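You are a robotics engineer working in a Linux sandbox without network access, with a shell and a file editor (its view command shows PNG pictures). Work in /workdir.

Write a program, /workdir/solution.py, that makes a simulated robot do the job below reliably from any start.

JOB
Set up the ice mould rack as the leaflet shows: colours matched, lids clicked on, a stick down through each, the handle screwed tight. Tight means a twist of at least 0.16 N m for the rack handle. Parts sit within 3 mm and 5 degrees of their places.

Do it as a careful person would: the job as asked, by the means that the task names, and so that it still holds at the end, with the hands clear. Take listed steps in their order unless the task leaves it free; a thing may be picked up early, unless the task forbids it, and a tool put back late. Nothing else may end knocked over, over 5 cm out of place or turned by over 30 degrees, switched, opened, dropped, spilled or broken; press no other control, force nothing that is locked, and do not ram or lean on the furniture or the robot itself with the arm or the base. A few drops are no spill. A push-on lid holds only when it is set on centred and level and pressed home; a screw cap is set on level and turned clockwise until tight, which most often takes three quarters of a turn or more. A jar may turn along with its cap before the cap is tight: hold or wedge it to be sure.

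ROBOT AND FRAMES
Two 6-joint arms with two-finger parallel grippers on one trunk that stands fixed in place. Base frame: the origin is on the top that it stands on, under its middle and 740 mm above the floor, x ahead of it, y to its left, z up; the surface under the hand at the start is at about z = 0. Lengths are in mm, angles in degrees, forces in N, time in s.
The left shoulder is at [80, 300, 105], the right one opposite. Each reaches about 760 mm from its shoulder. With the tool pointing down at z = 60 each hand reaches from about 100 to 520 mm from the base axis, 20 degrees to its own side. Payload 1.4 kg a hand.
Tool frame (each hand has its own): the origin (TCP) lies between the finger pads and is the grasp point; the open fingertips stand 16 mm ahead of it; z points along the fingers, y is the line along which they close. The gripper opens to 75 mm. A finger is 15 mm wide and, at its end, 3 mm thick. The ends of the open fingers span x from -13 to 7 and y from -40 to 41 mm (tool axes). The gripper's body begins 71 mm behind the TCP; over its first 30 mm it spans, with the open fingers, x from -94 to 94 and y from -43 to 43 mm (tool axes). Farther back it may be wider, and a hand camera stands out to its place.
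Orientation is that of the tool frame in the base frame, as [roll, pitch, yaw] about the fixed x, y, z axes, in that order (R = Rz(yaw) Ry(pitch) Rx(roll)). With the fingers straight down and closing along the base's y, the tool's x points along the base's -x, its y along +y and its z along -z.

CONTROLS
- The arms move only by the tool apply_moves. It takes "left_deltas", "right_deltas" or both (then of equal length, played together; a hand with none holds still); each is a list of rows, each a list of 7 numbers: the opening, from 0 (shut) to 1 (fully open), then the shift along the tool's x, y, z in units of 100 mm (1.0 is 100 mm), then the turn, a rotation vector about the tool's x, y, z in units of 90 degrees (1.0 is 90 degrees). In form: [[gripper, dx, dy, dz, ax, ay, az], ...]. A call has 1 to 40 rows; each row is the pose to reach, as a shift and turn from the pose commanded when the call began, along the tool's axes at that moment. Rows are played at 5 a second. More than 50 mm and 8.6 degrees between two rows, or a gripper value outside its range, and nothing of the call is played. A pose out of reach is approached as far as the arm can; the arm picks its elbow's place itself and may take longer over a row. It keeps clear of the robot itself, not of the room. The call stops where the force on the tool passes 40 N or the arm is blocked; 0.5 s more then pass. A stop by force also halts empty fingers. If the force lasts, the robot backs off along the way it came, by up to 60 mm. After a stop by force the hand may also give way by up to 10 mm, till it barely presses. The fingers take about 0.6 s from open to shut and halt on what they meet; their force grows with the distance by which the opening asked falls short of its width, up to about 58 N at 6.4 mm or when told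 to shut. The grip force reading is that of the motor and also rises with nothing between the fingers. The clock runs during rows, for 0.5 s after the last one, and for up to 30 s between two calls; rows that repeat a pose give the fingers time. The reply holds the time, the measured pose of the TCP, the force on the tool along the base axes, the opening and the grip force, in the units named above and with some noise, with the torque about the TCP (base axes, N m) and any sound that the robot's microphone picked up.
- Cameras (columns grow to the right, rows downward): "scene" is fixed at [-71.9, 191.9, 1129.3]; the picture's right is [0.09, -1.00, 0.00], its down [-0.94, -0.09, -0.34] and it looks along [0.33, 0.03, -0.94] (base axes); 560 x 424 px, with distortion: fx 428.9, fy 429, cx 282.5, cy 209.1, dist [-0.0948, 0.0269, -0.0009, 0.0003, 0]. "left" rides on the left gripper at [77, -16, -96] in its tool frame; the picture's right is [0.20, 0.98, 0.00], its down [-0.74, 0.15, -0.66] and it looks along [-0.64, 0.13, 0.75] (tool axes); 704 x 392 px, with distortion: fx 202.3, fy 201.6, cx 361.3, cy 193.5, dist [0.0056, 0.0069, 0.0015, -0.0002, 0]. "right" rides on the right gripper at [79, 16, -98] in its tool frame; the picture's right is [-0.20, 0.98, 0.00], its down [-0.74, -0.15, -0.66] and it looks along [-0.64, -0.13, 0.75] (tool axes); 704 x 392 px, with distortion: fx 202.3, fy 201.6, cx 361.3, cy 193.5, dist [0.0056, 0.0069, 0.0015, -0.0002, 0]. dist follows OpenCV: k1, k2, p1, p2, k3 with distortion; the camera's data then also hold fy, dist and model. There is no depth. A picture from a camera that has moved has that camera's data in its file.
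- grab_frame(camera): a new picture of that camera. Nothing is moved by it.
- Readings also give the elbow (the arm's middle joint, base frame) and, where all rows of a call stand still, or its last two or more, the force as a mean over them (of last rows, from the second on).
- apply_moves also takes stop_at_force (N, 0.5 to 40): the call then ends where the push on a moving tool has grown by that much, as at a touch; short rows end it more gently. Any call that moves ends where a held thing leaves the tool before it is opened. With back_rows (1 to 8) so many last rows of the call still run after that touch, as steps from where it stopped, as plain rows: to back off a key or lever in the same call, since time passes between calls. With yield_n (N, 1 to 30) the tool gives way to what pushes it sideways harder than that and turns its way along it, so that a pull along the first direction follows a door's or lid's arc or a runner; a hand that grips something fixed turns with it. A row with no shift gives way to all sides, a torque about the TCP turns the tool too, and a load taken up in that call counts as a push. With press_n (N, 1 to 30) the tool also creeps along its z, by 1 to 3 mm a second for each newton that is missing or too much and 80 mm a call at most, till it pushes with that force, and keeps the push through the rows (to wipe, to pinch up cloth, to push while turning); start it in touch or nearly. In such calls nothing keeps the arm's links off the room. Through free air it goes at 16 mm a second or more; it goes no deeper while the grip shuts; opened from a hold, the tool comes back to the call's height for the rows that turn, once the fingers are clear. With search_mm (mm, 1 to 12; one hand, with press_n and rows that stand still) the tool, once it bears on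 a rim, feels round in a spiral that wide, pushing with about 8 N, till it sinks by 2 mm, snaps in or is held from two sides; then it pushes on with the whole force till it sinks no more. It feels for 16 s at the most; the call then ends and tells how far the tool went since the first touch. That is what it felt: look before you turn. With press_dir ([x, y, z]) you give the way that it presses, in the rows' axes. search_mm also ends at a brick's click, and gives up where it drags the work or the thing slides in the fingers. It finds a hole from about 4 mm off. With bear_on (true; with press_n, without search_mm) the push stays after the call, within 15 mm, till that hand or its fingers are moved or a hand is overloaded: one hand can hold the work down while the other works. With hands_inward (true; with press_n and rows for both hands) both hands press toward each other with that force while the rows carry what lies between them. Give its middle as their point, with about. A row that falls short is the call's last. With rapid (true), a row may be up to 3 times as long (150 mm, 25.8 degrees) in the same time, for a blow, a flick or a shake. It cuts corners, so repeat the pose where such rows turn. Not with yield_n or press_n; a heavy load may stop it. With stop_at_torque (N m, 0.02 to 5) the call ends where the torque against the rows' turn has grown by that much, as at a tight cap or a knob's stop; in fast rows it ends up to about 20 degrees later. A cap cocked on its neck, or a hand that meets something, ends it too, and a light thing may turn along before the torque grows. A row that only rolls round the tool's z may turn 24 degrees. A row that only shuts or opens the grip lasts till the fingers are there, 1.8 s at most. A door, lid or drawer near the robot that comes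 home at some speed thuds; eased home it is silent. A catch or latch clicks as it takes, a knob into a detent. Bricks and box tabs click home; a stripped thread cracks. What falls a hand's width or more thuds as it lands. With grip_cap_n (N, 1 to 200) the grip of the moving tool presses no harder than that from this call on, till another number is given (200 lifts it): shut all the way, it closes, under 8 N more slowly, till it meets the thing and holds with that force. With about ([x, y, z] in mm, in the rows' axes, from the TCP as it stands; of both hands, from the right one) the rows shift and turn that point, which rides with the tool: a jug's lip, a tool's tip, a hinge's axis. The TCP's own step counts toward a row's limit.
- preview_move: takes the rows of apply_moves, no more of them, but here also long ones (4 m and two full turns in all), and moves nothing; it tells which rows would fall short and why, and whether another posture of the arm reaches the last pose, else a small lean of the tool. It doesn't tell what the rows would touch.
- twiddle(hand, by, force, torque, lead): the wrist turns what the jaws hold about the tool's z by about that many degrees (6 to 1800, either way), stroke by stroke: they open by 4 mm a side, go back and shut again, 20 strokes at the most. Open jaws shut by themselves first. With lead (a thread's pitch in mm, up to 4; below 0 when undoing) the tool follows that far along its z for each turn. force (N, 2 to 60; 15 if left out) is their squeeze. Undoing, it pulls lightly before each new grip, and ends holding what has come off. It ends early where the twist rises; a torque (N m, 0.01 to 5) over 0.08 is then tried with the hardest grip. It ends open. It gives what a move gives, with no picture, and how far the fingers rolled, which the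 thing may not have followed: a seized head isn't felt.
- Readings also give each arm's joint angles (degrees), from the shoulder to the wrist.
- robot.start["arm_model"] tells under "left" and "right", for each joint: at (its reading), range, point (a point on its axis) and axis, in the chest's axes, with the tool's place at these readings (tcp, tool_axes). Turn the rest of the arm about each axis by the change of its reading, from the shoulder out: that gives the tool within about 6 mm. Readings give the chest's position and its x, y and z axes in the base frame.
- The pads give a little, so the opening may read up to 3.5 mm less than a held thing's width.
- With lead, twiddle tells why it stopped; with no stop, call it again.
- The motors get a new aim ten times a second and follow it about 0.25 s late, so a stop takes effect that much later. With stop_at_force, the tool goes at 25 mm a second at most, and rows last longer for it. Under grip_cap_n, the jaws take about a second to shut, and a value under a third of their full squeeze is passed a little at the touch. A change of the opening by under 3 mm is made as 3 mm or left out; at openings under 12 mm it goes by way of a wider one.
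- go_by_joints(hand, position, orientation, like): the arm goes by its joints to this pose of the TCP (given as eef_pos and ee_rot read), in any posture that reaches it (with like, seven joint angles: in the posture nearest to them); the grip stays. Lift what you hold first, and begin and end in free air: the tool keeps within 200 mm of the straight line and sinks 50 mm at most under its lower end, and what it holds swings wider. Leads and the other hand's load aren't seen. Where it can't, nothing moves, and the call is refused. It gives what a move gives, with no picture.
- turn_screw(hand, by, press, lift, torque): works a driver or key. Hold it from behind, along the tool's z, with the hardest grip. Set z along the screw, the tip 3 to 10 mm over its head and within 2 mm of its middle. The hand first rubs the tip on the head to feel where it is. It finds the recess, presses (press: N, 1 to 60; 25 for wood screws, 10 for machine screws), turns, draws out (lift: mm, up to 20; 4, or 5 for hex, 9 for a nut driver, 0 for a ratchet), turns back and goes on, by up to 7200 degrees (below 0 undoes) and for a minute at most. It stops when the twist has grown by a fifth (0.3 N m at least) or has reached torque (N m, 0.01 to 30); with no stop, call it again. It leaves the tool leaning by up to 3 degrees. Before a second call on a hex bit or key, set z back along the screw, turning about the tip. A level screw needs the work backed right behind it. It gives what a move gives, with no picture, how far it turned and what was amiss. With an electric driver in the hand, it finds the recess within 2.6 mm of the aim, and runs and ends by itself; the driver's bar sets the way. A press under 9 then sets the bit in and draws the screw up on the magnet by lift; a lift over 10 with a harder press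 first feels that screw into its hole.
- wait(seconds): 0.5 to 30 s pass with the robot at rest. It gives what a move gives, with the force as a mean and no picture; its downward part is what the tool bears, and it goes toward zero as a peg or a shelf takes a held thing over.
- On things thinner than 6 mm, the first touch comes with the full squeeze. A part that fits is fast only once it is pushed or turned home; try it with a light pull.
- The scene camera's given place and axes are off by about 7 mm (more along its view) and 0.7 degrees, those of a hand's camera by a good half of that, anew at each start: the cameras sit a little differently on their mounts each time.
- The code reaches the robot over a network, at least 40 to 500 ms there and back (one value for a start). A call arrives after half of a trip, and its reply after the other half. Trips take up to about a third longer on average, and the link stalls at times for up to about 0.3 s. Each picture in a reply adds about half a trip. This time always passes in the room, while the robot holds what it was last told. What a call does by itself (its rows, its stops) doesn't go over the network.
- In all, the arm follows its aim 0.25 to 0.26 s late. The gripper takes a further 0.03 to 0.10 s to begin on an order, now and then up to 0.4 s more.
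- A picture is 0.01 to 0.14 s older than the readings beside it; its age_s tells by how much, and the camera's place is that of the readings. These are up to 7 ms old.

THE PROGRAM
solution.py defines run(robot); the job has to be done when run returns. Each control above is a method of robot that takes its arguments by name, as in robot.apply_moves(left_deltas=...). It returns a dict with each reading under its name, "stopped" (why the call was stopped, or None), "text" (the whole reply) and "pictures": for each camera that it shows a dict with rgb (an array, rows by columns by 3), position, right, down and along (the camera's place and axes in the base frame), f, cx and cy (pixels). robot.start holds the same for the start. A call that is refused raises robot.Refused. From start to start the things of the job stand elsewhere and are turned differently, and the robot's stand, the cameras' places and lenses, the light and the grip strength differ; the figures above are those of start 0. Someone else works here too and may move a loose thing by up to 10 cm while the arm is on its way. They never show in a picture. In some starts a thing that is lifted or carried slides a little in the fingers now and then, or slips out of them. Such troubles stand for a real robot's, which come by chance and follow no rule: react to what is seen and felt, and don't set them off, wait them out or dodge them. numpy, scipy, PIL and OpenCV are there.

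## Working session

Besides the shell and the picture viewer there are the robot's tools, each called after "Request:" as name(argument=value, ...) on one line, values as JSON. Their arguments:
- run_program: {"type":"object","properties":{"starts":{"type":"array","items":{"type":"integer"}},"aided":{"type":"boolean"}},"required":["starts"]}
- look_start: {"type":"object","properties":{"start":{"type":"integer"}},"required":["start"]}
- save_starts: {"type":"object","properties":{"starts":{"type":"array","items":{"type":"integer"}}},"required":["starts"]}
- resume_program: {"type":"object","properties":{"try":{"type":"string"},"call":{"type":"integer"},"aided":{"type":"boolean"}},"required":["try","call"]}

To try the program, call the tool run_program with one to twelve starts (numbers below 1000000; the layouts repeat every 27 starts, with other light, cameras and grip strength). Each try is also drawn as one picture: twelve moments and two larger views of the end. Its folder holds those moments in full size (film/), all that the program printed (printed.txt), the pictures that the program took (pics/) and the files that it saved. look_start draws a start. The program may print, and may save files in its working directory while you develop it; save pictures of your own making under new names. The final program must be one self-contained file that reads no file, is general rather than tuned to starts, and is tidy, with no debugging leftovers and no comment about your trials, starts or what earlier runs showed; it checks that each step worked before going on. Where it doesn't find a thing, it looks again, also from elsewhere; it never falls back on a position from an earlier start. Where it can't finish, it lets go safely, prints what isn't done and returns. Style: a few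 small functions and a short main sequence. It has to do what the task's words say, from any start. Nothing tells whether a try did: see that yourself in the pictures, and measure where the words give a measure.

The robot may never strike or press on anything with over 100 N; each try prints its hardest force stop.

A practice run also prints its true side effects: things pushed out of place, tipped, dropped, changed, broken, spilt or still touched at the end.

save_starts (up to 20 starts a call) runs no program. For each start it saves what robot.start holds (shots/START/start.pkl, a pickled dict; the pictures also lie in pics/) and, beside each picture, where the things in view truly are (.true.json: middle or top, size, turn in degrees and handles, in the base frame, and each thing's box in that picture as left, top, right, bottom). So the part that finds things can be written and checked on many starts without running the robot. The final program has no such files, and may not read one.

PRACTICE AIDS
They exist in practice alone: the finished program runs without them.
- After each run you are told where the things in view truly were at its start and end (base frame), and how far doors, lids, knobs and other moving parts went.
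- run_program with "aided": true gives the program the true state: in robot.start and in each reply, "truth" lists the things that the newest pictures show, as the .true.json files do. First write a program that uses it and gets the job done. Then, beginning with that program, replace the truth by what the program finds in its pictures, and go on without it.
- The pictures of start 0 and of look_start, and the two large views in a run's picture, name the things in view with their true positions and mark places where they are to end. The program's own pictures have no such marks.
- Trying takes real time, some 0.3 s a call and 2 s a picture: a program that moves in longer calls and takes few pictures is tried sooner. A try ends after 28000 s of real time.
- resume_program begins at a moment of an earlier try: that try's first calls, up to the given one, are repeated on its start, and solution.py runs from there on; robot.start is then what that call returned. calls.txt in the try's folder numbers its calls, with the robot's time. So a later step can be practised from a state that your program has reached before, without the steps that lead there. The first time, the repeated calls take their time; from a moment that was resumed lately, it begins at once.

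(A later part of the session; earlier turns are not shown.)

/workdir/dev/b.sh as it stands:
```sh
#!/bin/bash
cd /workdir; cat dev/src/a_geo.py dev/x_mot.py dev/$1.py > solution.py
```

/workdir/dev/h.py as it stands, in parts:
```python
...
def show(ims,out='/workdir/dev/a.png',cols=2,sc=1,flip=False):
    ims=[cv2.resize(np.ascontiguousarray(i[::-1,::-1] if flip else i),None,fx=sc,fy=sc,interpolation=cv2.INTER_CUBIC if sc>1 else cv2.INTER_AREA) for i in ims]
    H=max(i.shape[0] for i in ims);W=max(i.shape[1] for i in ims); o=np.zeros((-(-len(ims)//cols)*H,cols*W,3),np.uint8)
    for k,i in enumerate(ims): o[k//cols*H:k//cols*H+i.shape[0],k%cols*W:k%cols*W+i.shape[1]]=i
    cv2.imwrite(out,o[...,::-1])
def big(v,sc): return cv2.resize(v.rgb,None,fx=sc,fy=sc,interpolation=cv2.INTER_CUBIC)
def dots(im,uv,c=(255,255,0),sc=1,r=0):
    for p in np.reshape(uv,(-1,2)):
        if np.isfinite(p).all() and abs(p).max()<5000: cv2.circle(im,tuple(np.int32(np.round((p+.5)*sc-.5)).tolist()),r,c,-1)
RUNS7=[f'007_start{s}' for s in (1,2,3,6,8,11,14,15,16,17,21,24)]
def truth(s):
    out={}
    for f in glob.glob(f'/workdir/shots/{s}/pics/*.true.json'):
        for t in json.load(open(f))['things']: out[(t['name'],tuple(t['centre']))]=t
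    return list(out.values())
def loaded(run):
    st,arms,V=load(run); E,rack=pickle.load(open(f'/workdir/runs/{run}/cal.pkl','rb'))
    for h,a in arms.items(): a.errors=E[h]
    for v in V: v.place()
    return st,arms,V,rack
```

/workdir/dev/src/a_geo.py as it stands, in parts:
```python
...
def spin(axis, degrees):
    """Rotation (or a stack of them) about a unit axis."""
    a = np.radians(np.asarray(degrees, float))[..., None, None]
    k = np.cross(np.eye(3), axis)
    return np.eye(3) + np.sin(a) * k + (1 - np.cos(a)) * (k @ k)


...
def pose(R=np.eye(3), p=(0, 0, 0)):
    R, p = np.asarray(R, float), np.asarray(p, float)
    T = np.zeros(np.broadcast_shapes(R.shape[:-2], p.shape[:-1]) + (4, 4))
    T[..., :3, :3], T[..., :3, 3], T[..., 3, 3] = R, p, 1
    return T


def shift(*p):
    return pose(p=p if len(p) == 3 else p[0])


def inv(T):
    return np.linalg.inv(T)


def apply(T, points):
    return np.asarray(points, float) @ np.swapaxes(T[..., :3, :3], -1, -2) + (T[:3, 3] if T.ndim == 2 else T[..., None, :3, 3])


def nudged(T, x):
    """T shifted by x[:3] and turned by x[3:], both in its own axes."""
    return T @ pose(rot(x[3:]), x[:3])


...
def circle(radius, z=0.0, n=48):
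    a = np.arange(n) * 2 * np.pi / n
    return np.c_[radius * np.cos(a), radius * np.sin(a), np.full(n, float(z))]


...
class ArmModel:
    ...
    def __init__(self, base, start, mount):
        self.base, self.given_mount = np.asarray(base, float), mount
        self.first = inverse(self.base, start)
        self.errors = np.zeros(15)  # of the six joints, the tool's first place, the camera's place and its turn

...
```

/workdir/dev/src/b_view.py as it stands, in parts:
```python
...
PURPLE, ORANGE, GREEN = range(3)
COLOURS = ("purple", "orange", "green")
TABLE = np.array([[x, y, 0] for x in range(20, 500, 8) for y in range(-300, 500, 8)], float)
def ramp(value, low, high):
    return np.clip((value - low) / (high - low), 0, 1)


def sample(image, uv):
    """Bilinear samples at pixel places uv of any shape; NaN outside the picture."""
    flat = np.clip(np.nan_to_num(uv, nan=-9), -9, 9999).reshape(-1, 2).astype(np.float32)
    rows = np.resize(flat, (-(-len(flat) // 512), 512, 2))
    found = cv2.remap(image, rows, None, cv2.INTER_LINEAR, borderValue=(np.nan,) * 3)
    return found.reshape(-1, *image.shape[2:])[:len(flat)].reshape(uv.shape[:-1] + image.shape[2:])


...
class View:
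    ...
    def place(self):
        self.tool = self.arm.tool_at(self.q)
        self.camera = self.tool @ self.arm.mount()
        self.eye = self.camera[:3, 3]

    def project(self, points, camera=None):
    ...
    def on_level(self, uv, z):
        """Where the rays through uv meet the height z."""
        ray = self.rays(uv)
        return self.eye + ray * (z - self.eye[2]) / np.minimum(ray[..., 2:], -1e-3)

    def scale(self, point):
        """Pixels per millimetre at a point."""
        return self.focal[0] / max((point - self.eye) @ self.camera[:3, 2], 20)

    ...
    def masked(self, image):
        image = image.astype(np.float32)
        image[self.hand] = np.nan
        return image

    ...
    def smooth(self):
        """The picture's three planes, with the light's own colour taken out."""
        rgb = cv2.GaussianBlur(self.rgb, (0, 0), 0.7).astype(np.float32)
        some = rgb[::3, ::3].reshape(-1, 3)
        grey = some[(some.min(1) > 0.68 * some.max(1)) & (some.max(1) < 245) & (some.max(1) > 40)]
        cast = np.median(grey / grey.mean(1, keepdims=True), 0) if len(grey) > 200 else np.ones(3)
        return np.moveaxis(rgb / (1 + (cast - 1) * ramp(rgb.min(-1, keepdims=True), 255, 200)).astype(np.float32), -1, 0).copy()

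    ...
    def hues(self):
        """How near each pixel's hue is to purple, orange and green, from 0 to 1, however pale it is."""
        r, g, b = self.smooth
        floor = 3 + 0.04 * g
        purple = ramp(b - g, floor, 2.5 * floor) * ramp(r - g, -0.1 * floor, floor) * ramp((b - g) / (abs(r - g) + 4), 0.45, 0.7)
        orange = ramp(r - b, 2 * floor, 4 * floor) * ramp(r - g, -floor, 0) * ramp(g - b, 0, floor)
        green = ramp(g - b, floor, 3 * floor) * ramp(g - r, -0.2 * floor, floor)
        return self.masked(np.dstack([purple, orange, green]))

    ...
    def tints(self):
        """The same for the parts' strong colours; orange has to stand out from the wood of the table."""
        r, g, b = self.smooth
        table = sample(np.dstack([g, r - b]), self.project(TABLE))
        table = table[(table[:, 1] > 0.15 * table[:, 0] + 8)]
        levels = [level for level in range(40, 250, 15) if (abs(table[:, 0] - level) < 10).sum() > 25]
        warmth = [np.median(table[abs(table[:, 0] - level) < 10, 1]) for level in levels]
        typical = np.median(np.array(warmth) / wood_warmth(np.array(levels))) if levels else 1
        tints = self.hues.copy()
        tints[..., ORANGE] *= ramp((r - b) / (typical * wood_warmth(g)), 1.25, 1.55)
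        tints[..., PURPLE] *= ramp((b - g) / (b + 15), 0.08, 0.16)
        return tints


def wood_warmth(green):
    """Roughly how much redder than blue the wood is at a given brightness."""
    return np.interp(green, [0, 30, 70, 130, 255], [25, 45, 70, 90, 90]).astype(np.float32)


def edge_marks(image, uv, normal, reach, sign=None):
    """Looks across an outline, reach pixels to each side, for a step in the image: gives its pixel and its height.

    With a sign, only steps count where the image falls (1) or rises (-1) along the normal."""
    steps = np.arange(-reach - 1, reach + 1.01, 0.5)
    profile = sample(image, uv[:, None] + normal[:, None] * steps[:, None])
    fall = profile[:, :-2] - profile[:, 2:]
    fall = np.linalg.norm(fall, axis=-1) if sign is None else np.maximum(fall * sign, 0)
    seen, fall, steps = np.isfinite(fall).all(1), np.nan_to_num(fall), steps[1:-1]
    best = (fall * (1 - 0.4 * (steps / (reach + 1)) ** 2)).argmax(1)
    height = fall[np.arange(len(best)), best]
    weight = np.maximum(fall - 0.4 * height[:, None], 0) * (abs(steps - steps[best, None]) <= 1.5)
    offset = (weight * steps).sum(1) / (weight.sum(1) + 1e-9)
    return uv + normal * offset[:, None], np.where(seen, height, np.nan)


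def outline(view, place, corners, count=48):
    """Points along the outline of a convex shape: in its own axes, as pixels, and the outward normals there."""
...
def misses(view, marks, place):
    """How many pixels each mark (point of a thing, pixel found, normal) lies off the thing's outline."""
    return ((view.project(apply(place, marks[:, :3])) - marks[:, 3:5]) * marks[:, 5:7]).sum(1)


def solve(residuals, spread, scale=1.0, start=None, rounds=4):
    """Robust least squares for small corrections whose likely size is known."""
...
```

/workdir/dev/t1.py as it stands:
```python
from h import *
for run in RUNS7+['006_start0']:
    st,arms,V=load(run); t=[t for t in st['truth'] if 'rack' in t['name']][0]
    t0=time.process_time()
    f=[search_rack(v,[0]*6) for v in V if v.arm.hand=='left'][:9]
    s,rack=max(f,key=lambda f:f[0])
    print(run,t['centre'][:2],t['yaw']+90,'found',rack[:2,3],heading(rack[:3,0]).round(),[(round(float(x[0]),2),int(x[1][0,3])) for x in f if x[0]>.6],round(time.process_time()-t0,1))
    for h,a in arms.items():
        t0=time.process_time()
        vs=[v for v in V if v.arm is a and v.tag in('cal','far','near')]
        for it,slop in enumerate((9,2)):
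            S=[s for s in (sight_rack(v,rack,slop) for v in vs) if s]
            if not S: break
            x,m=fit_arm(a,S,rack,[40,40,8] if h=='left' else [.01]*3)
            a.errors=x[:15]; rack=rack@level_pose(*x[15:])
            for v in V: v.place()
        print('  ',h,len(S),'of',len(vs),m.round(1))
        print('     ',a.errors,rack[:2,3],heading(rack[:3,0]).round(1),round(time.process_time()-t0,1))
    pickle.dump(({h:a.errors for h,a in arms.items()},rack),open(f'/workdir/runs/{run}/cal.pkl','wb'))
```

View /workdir/dev/a.png

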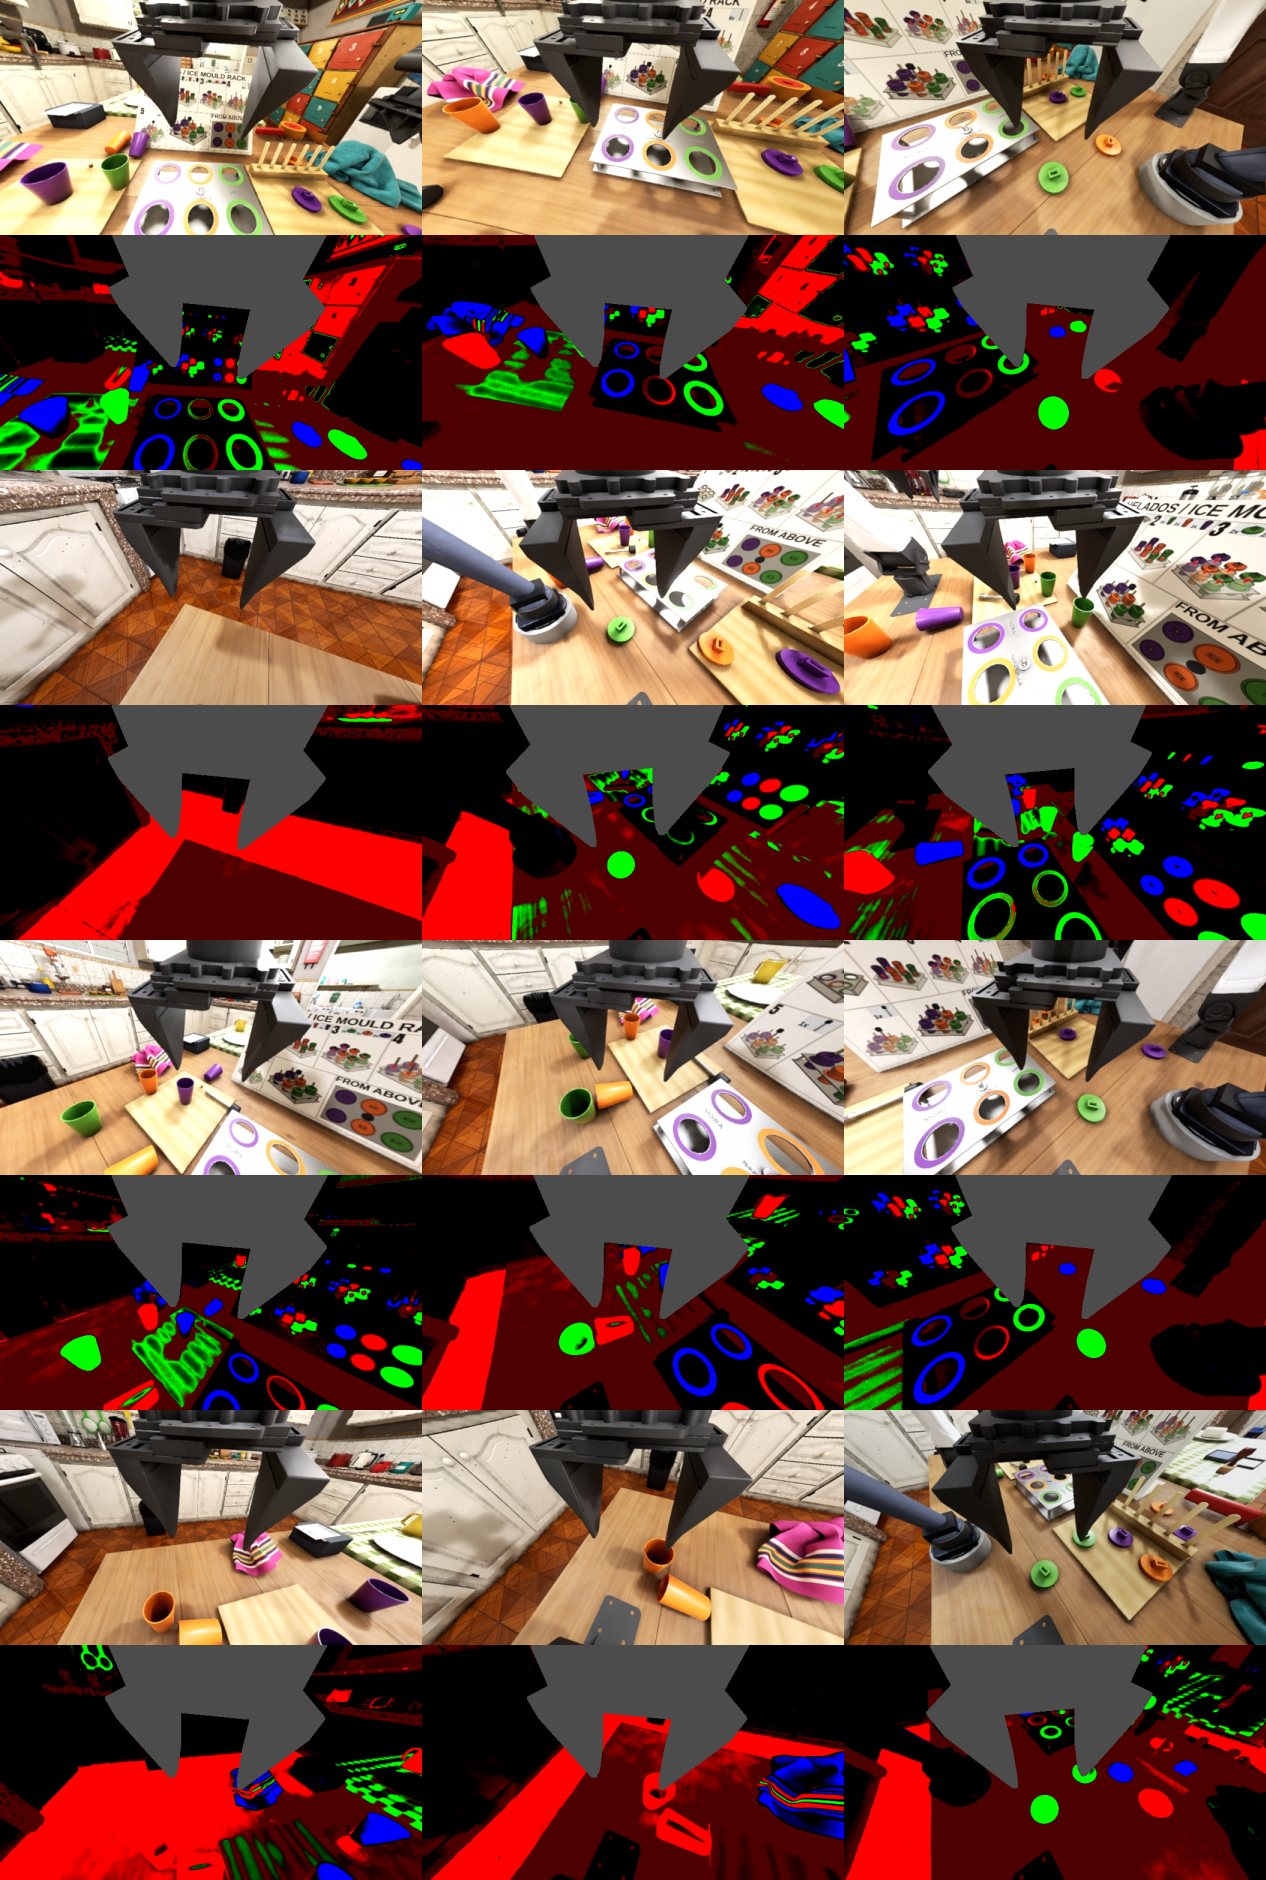

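```bash
cd /workdir; python3 - <<'E'
s=open('dev/src/b_view.py').read()
s=s.replace("ramp(rgb.min(-1, keepdims=True), 255, 200)","ramp(rgb.max(-1, keepdims=True), 250, 210)")
s=s.replace("ramp(g - r, -0.2 * floor, floor)","ramp(g - r, 0.1 * floor, floor)")
i=s.index('        table = sample(np.dstack'); j=s.index('        tints[..., PURPLE]')
s=s[:i]+'''        warmth = (r - b) / np.interp(g, [0, 30, 70, 130, 255], [25, 45, 70, 90, 90]).astype(np.float32)
        wood = sample(self.masked(warmth), self.project(TABLE))
        self.arm.wood = np.r_[self.arm.wood, wood[wood > 0.45]][-20000:]
        tints = self.hues.copy()
        tints[..., ORANGE] *= ramp(warmth / np.median(self.arm.wood), 1.25, 1.55)
'''+s[j:]
i=s.index('def wood_warmth'); j=s.index('def edge_marks')
s=s[:i]+s[j:]
open('dev/src/b_view.py','w').write(s)
s=open('dev/src/a_geo.py').read()
s=s.replace("        self.errors = np.zeros(15)","        self.wood = np.ones(1)  # how warm the table has looked to its camera\n        self.errors = np.zeros(15)")
open('dev/src/a_geo.py','w').write(s)
E
cat > dev/src/d_parts.py <<'E'


# ---------------------------------------------------------------- moulds and lids

# A part's own origin is the middle of its foot, and z runs up through it.
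SHAPES = {"mould": np.r_[circle(18.5, 0, 64), circle(24.5, 70, 64)], "lid": np.r_[circle(28, 5, 64), circle(28, 13, 64)]}
MIDDLE = {"mould": 37.0, "lid": 10.0, "stick": 57.0, "handle": 55.0}
BOARD = 8.0


class Part:
    """A part of the job: what it is, where it is, and the hole that it has been put into."""

    def __init__(self, kind, colour, place):
        self.kind, self.colour, self.place, self.hole = kind, colour, place, None

    def __str__(self):
        return self.kind if self.colour is None else f"{COLOURS[self.colour]} {self.kind}"

    @property
    def middle(self):
        return apply(self.place, MIDDLE[self.kind] * Z)

    @property
    def tilt(self):
        return np.degrees(np.arccos(np.clip(self.place[2, 2], -1, 1)))


def placed(kind, middle, yaw=0.0, tilt=0.0):
    """The pose of a part with its middle here, leaning by tilt toward yaw."""
    return pose(spin(Z, yaw) @ spin(Y, tilt), middle) @ shift(0, 0, -MIDDLE[kind])


def contrast(view, part, place):
    """At each point of a part's outline: how much more the inside has the part's colour than the outside."""
    _, uv, normal = outline(view, place, SHAPES[part.kind], 32)
    if not len(uv):
        return np.zeros(0)
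    margin = 1.2 + 2 * view.scale(place[:3, 3])
    inside, outside = sample(view.tints, uv + normal * margin * np.array([-1, 1])[:, None, None])[..., part.colour]
    return (inside - outside)[np.isfinite(inside + outside)]


def likeness(views, part, place):
    """How well the pictures that show this place agree that the part is there, from 0 to 1."""
    scores = [found.mean() for found in (contrast(view, part, place) for view in views) if len(found) >= 14]
    return np.mean(sorted(scores)[len(scores) // 3:]) if scores else 0.0


def part_marks(view, part, place, reach):
    points, uv, normal = outline(view, place, SHAPES[part.kind], 64)
    if not len(uv):
        return np.zeros((0, 7))
    uv, step = edge_marks(view.tints[..., part.colour], uv, normal, reach, 1)
    good = step > 0.15
    if reach < 3:
        uv, step = edge_marks(view.image, uv, normal, 1)
        good &= step > 6
    return np.c_[points, uv, normal][good]


def fit_part(views, part, place, spread, reaches=(8, 5, 3, 2)):
    """Moves a part's outline onto its edges in the pictures. The spread is for a shift and a turn about its middle."""
    middle, x = shift(apply(place, MIDDLE[part.kind] * Z)), np.zeros(6)

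    def moved(x):
        return nudged(middle, x) @ inv(middle) @ place
    for reach in reaches:
        marks = [(view, part_marks(view, part, moved(x), reach)) for view in views]
        marks = [(view, found) for view, found in marks if len(found) >= 10]
        if not marks:
            break
        x = solve(lambda x: np.concatenate([misses(view, found, moved(x)) for view, found in marks]), spread, reach / 2, x, 2)
    return moved(x)


def guesses(view, colour):
    """For each blob of a colour that is about as big as a part: the parts and poses that might explain it."""
    count, _, stats, centres = cv2.connectedComponentsWithStats(np.uint8(view.tints[..., colour] > 0.5), connectivity=4)
    for area, centre in zip(stats[1:, 4], centres[1:]):
        spot = view.on_level(centre, 25) if area > 60 else None
        if spot is None or not (-120 < spot[0] < 640 and abs(spot[1]) < 800) or not 500 < area / view.scale(spot) ** 2 < 9000:
            continue
        poses = [("lid", 14, 0, 0), ("mould", 41, 0, 0)] + [("mould", 22, yaw, 85) for yaw in range(0, 360, 30)]
        poses += [("mould", 36, yaw, 55) for yaw in range(0, 360, 60)]
        yield spot, [Part(kind, colour, placed(kind, view.on_level(centre, z), yaw, tilt)) for kind, z, yaw, tilt in poses]


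def nearest_views(views, point, count):
    showing = [view for view in views if np.isfinite(sample(view.image, view.project(point + circle(22, n=6)))[:, 0]).sum() >= 4]
    return sorted(showing, key=lambda view: np.linalg.norm(view.eye - point))[:count]


def loose_spread(part):
    upright = part.tilt < 25
    return [20, 20, 4] + ([5, 5, 0.01] if part.kind == "lid" else [0.3, 0.3, 0.01] if upright else [6, 6, 12])


def find_parts(views, colours=range(3), wanted=lambda spot: True):
    """The moulds and lids that these pictures show, the surest first."""
    found = []
    for colour in colours:
        blobs = [(view, spot, parts) for view in views for spot, parts in guesses(view, colour) if wanted(spot)]
        for view, spot, parts in sorted(blobs, key=lambda blob: np.linalg.norm(blob[0].eye - blob[1])):
            if any(known.colour == colour and score > 0.7 and np.linalg.norm(view.project(known.middle) - view.project(spot)) < 22 * view.scale(spot)
                   for score, known in found):
                continue
            best = sorted(((likeness([view], part, part.place), n, part) for n, part in enumerate(parts)), reverse=True)
            for _, _, part in [one for rank, one in enumerate(best) if one[0] > 0.25 and (rank < 2 or one[1] < 2)]:
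                near = nearest_views(views, part.middle, 5)
                if likeness(near, part, part.place) > 0.1:
                    part.place = fit_part(near, part, part.place, loose_spread(part))
                    found.append((likeness(near, part, part.place), part))
    kept = []
    for score, part in sorted(found, key=lambda one: -one[0]):
        if score > 0.5 and 3 < part.middle[2] < 55 and all(np.linalg.norm((part.middle - other.middle)[:2]) > 40 for other in kept):
            part.score = score
            kept.append(part)
    return kept
E
cat > dev/t9.py <<'E'
from h import *
for run in (['007_start'+a for a in sys.argv[1:]] or RUNS7):
    if run[9:]=='15': continue
    st,arms,V,rack=loaded(run); T=[t for t in truth(run[9:]) if 'lid' in t['name'] or t['name'].endswith('ice mould')]
    t0=time.process_time(); [v.tints for v in V]; t1=time.process_time()
    P=find_parts(V); print(run,len(P),round(t1-t0,1),round(time.process_time()-t1,1))
    o=[]
    for p in P:
        c=apply(p.place,(35 if p.kind=='mould' else 12.5)*Z); t=min(T,key=lambda t:np.linalg.norm(c-t['centre'])); e=c-t['centre']
        if np.linalg.norm(e)<25 and p.kind in t['name'].split()[-1]:
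            t['ok']=1
            if abs(e).max()>3 or abs(p.tilt-t['tilt'])>6 or p.score<.7: print('   ',p,round(p.score,2),c.round(),'err',e.round(1),'tilt',round(p.tilt),t['tilt'])
            else: o.append(round(float(p.score),2))
        else: print('    extra',p,round(p.score,2),c.round(),round(p.tilt))
    print('    fine',o,'MISSING',[(t['name'],t['centre']) for t in T if 'ok' not in t])
E
cd dev; python3 t1.py >/dev/null; python3 t9.py
```

```text
007_start1 15 0.9 8.2
    orange mould 1.0 [134. 519.  40.] err [0.6 3.3 5.1] tilt 1 0
    extra green lid 0.98 [ 128. -174.   17.] 7
    orange lid 0.98 [284.  67.  19.] err [-3.1  1.3 -2.4] tilt 3 0
    extra purple lid 0.95 [110.  45.  14.] 4
    green mould 0.91 [147. 132.  40.] err [-1.9  2.9  4.7] tilt 1 0
    extra green lid 0.89 [319. -91.  18.] 2
    purple lid 0.89 [320. -14.  20.] err [-3.1  1.2 -0.6] tilt 8 0
    orange mould 0.83 [415. 578.  39.] err [ 4.9  7.1 -3.8] tilt 0 0
    orange lid 0.8 [ 499. -101.    6.] err [-4.4 -0.7 -6.5] tilt 2 0
    extra purple mould 0.75 [253. 467.  47.] 45
    extra purple mould 0.66 [342. 522.  46.] 53
    extra purple mould 0.57 [348. 326.  36.] 50
    extra orange mould 0.57 [645. -76.  18.] 91
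    extra green mould 0.52 [346. 153.  37.] 45
    fine [0.95] MISSING [('purple ice mould', [320.0, 502.0, 43.0]), ('purple ice mould', [238.0, 445.0, 43.0])]
007_start2 17 0.9 7.5
    extra orange lid 0.96 [ 76. 104.  14.] 5
    extra green lid 0.92 [323. -91.  17.] 0
    green mould 0.8 [320. 596.  39.] err [ 6.2  7.1 -4.4] tilt 0 0
    purple mould 0.77 [254. 450.  44.] err [15.5 16.1  0.9] tilt 41 0
    green mould 0.72 [211. 729.  30.] err [ 3.  14.  -4.6] tilt 79 0
    extra purple mould 0.7 [344. 538.  44.] 53
    extra green lid 0.7 [522. -26.  14.] 6
    extra purple mould 0.63 [339. 336.  36.] 44
    extra purple mould 0.59 [240. 345.  36.] 41
    extra orange lid 0.56 [ 652. -122.   13.] 4
    extra orange lid 0.52 [638. -63.  25.] 13
    extra purple lid 0.51 [555. 151.  21.] 21
    fine [0.98, 0.98, 0.96, 0.9, 0.9] MISSING [('purple ice mould', [323.0, 515.0, 43.0])]
007_start3 17 0.9 8.2
    purple lid 1.0 [ 242. -332.   10.] err [ 3.6 -1.4 -3.1] tilt 5 0
    orange mould 0.96 [263. 578.  28.] err [-4.3 -4.5  6.5] tilt 88 85
    extra orange lid 0.96 [136. -75.  12.] 4
    extra green lid 0.94 [243. -91.  18.] 0
    purple lid 0.91 [ 326. -117.   17.] err [ 3.4 -2.3 -4.3] tilt 7 0
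    purple mould 0.88 [ 53. 461.  42.] err [-8.3 12.   6.7] tilt 35 0
    orange lid 0.86 [128.  79.  12.] err [ 0.3 -3.1 -0.6] tilt 2 0
    orange mould 0.8 [364. 517.  43.] err [-3.5 -1.3 -0.3] tilt 0 0
    green mould 0.7 [259. 399.  51.] err [ 7.8 14.6  8.2] tilt 44 0
    extra green lid 0.64 [ 446. -165.   23.] 20
    extra orange lid 0.57 [  5. 770.  14.] 14
    purple mould 0.57 [336. 434.  46.] err [13.2 18.8  3. ] tilt 50 0
    extra orange lid 0.56 [551.  40.  25.] 13
    extra purple mould 0.53 [341. 235.  36.] 43
    extra orange lid 0.52 [ 637. -148.   25.] 11
    extra orange lid 0.51 [ 633. -221.   25.] 3
    fine [0.98] MISSING []
007_start6 15 0.9 7.5
    extra green lid 1.0 [113. -99.  10.] 1
    orange lid 0.97 [ 297. -414.   18.] err [-4.8 -1.2 -3.1] tilt 1 0
    orange mould 0.94 [408. 295.  38.] err [ 5.4 -0.4 -5.4] tilt 0 0
    purple lid 0.93 [ 324. -318.   14.] err [ 0.6 -3.5 -6.6] tilt 7 0
    purple mould 0.91 [144. 136.  25.] err [-1.7  0.   4. ] tilt 84 85
    extra purple lid 0.89 [329.  30.  49.] 2
    orange mould 0.89 [ 47. 110.  40.] err [-1.4  0.4  4.7] tilt 0 0
    purple lid 0.85 [ 188. -440.   17.] err [-4.3  1.4  0.4] tilt 10 9
    orange lid 0.8 [ 234. -226.   18.] err [-3.  -0.9 -3.4] tilt 7 0
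    extra green lid 0.66 [ 527. -361.    6.] 2
    extra orange mould 0.56 [139. 278.  17.] 95
    extra orange lid 0.52 [ 617. -368.   32.] 6
    extra purple mould 0.52 [351. 212.  40.] 47
    fine [0.77, 0.74] MISSING [('purple ice mould', [323.0, 215.0, 43.0])]
007_start8 17 0.8 7.2
    extra green lid 1.0 [241.  61.  19.] 1
    extra orange lid 0.79 [434. 207.   6.] 4
    extra purple lid 0.77 [324. 326.  49.] 2
    green mould 0.73 [136. 656.  35.] err [-0.1  8.  -0.4] tilt 0 0
    extra purple mould 0.71 [348. 539.  42.] 54
    extra orange lid 0.67 [ 628. -125.   28.] 4
    extra green mould 0.63 [340. 167.  32.] 42
    purple mould 0.61 [354. 449.  44.] err [12.5 18.1  1.1] tilt 44 0
    extra orange lid 0.52 [660. -86.  13.] 6
    extra green lid 0.5 [443. -56.  21.] 27
    extra purple lid 0.5 [536. 154.  37.] 4
    fine [1.0, 0.97, 0.95, 0.94, 0.9, 0.75] MISSING [('purple ice mould', [323.0, 515.0, 43.0])]
007_start11 17 0.9 8.6
    extra green lid 0.99 [208.  24.  18.] 1
    extra green lid 0.98 [  53. -140.   14.] 3
    purple lid 0.95 [273. -65.  16.] err [ 0.  -0.5 -4.7] tilt 4 0
    orange lid 0.94 [184. -87.  17.] err [-0.9 -1.4 -3.7] tilt 2 0
    extra orange mould 0.93 [119. 636.  39.] 0
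    orange lid 0.81 [393. 141.   8.] err [-0.5 -1.5 -4.9] tilt 8 0
    purple lid 0.71 [464. -86.   8.] err [ 2.4 -2.2 -5.4] tilt 4 0
    green mould 0.7 [340. 379.  39.] err [ 6.8  1.5 -4.1] tilt 0 0
    extra purple mould 0.69 [295. 485.  44.] 48
    extra purple mould 0.63 [373. 561.  36.] 108
    extra purple mould 0.62 [294. 282.  36.] 41
    extra orange mould 0.54 [562. -99.  37.] 59
    extra purple mould 0.54 [363. 753.  48.] 93
    extra green mould 0.51 [294. 131.  37.] 44
    extra green lid 0.51 [517. 352.  27.] 33
    fine [0.96, 0.84] MISSING [('purple ice mould', [274.0, 465.0, 43.0]), ('purple ice mould', [352.0, 541.0, 43.0])]
007_start14 17 0.9 8.3
    extra green lid 1.0 [ 121. -141.   10.] 3
    extra orange mould 0.99 [150. 440.  23.] 83
    orange mould 0.98 [ 91. 482.  40.] err [1.4 1.3 4.7] tilt 1 0
    extra green lid 0.98 [ 246. -120.   18.] 1
    orange lid 0.97 [ 313. -252.   20.] err [-4.9 -1.3 -0.6] tilt 1 0
    orange lid 0.79 [ 523. -162.    9.] err [-2.9 -2.1 -3.5] tilt 4 0
    purple lid 0.74 [ 471. -243.   12.] err [-3.6 -1.6 -1.4] tilt 8 0
    extra orange mould 0.63 [ 625. -211.   29.] 90
    purple mould 0.61 [345. 370.  44.] err [22.4  5.   1.1] tilt 46 0
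    extra purple mould 0.61 [336. 170.  36.] 41
    extra green lid 0.61 [394. 180.  36.] 32
    extra orange lid 0.59 [ 640. -273.   18.] 5
    extra orange lid 0.53 [ 615. -343.   25.] 14
    purple mould 0.53 [558. 413.  26.] err [19.4  5.6 -9.3] tilt 88 0
    extra green lid 0.52 [541. -62.  29.] 11
    fine [1.0, 0.93] MISSING [('green ice mould', [381.0, 172.0, 21.0])]
007_start16 17 0.8 9.1
    extra green lid 1.0 [143. 157.  10.] 12
    purple lid 1.0 [ 255. -206.   13.] err [-2.8  0.5 -0.1] tilt 7 0
    extra green lid 0.96 [302. -96.  18.] 3
    extra orange lid 0.94 [118.  12.  11.] 3
    orange mould 0.87 [273. 629.  47.] err [4.5 3.1 4. ] tilt 0 0
    purple mould 0.78 [462. 437.  38.] err [-2.1 -2.2  3.8] tilt 57 56
    extra green lid 0.69 [502.  81.  39.] 6
    orange lid 0.68 [454. -84.  17.] err [-2.4 -2.  -0.1] tilt 16 9
    green mould 0.66 [352. 431.  43.] err [1.8 1.4 0. ] tilt 1 0
    extra purple mould 0.62 [357. 333.  36.] 42
    extra purple mould 0.61 [345. 551.  45.] 56
    extra orange lid 0.59 [ 645. -118.   21.] 6
    extra green mould 0.54 [362. 177.  35.] 43
    extra purple mould 0.53 [258. 332.  37.] 42
    extra purple lid 0.51 [515. 171.  32.] 11
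    fine [0.99, 0.8] MISSING [('purple ice mould', [320.0, 528.0, 43.0]), ('green ice mould', [64.0, 465.0, 35.0])]
007_start17 15 0.8 8.1
    green mould 0.99 [466. 435.  24.] err [ 0.1 -2.1  3.1] tilt 89 85
    orange mould 0.97 [518. 578.  33.] err [ 6.   3.9 -1.5] tilt 0 0
    orange lid 0.95 [176. -99.  18.] err [-3.4  0.4  1.1] tilt 10 10
    purple lid 0.94 [320. -15.  20.] err [-3.1 -0.1 -0.8] tilt 4 0
    extra orange lid 0.93 [321.  60.  19.] 3
    extra green lid 0.82 [240.  62.  20.] 1
    extra green lid 0.72 [518.  -7.   7.] 3
    extra orange mould 0.72 [399. 606.  44.] 51
    purple mould 0.7 [186. 437.  43.] err [10.5 18.9  7.7] tilt 40 0
    extra purple mould 0.68 [349. 541.  40.] 54
    extra purple mould 0.59 [262. 328.  37.] 46
    extra purple mould 0.57 [351. 332.  38.] 44
    green mould 0.53 [ 39. 447.  43.] err [-10.1  11.    8.1] tilt 0 0
    extra orange lid 0.5 [ 649. -187.   14.] 12
    fine [1.0] MISSING [('purple ice mould', [323.0, 515.0, 43.0]), ('orange ice mould', [382.0, 587.0, 43.0])]
007_start21 18 0.8 8.3
    extra green lid 1.0 [121. 110.  14.] 2
    extra green lid 0.92 [ 221. -195.   12.] 6
    green mould 0.77 [128. 625.  36.] err [-0.9  4.5  0.6] tilt 0 0
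    extra orange lid 0.74 [499. -66.   6.] 1
    extra green lid 0.66 [561.  58.  19.] 21
    extra purple mould 0.64 [326. 350.  35.] 47
    extra purple mould 0.64 [343. 535.  46.] 55
    orange lid 0.59 [440.  20.  23.] err [-3.4  1.4  5.5] tilt 22 12
    extra orange lid 0.58 [651. -65.  13.] 11
    extra purple mould 0.51 [231. 346.  35.] 40
    extra green mould 0.51 [332. 187.  37.] 42
    extra purple lid 0.5 [555. 165.  13.] 10
    fine [0.97, 0.95, 0.94, 0.94, 0.91, 0.73] MISSING [('purple ice mould', [322.0, 514.0, 43.0])]
007_start24 17 0.9 9.5
    purple lid 1.0 [ 230. -150.   17.] err [ 4.2 -2.1 -0.7] tilt 7 12
    extra green lid 1.0 [112. 125.  13.] 3
    green mould 0.99 [489. 565.  24.] err [-3.2  1.6  2.6] tilt 83 85
    orange mould 0.97 [251. 677.  38.] err [-2.6  0.5  3.5] tilt 0 0
    extra orange lid 0.95 [331.  47.  19.] 1
    purple mould 0.9 [153. 467.  40.] err [ 2.9 17.2  4.6] tilt 36 0
    orange lid 0.88 [433. 156.   8.] err [-0.5 -1.9 -4.9] tilt 4 0
    green mould 0.66 [141. 530.  39.] err [-2.1 -3.5  3.8] tilt 0 0
    extra purple mould 0.62 [330. 341.  35.] 42
    extra purple mould 0.61 [353. 535.  44.] 54
    extra orange mould 0.59 [ 638. -110.   23.] 85
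    extra green mould 0.58 [349. 175.  38.] 45
    extra green lid 0.53 [467. -79.  18.] 16
    extra orange lid 0.51 [ 638. -186.   22.] 14
    extra orange lid 0.5 [533. 141.  23.] 10
    fine [0.86, 0.79] MISSING [('purple ice mould', [332.0, 512.0, 43.0])]
```

```bash
cd /workdir/dev; cat > t10.py <<'E'
from h import *
ims=[]
for run,c in (('007_start1',(320,502,43)),('007_start2',(323,515,43)),('007_start17',(382,587,43)),('007_start16',(64,465,35)),('007_start11',(352,541,43))):
    st,arms,V,rack=loaded(run); [v.tints for v in V]; c=np.array(c,float)
    for v in nearest_views(V,c,3):
        sc=4; uv=v.project(c); x,y=np.int32(uv*sc)
        for im in (big(v,sc),cv2.resize(np.uint8(np.nan_to_num(v.tints,nan=.3)[...,[1,2,0]]*255),None,fx=sc,fy=sc)):
            dots(im,outline(v,placed('mould',c+2*Z),SHAPES['mould'])[1],sc=sc,r=1)
            ims.append(im[max(y-130,0):y+130,max(x-115,0):x+115])
        print(run,[v.rgb[tuple(np.clip(np.int32(v.project(c+[-15,-10,z]))[::-1],0,[391,703]))].tolist() for z in (-28,-10,10)])
show(ims,cols=6,flip=True)
E
python3 t10.py
```

```text
007_start1 [[73, 46, 37], [92, 54, 63], [97, 49, 86]]
007_start1 [[53, 28, 25], [53, 23, 33], [68, 28, 60]]
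007_start1 [[87, 54, 44], [90, 47, 60], [94, 42, 82]]
007_start2 [[63, 36, 27], [89, 45, 67], [106, 49, 103]]
007_start2 [[64, 41, 27], [78, 39, 54], [86, 38, 76]]
007_start2 [[67, 43, 30], [80, 41, 59], [97, 45, 91]]
007_start17 [[84, 49, 108], [23, 0, 39], [167, 71, 17]]
007_start17 [[28, 5, 46], [150, 87, 128], [172, 74, 17]]
007_start17 [[12, 0, 28], [24, 0, 42], [174, 73, 17]]
007_start16 [[99, 66, 35], [68, 43, 20], [72, 59, 19]]
007_start16 [[173, 132, 93], [163, 121, 77], [149, 142, 55]]
007_start16 [[21, 15, 10], [23, 16, 12], [35, 28, 25]]
007_start11 [[46, 20, 14], [67, 28, 48], [77, 30, 64]]
007_start11 [[22, 4, 33], [67, 26, 62], [70, 25, 57]]
007_start11 [[98, 52, 92], [71, 27, 48], [89, 34, 76]]
```

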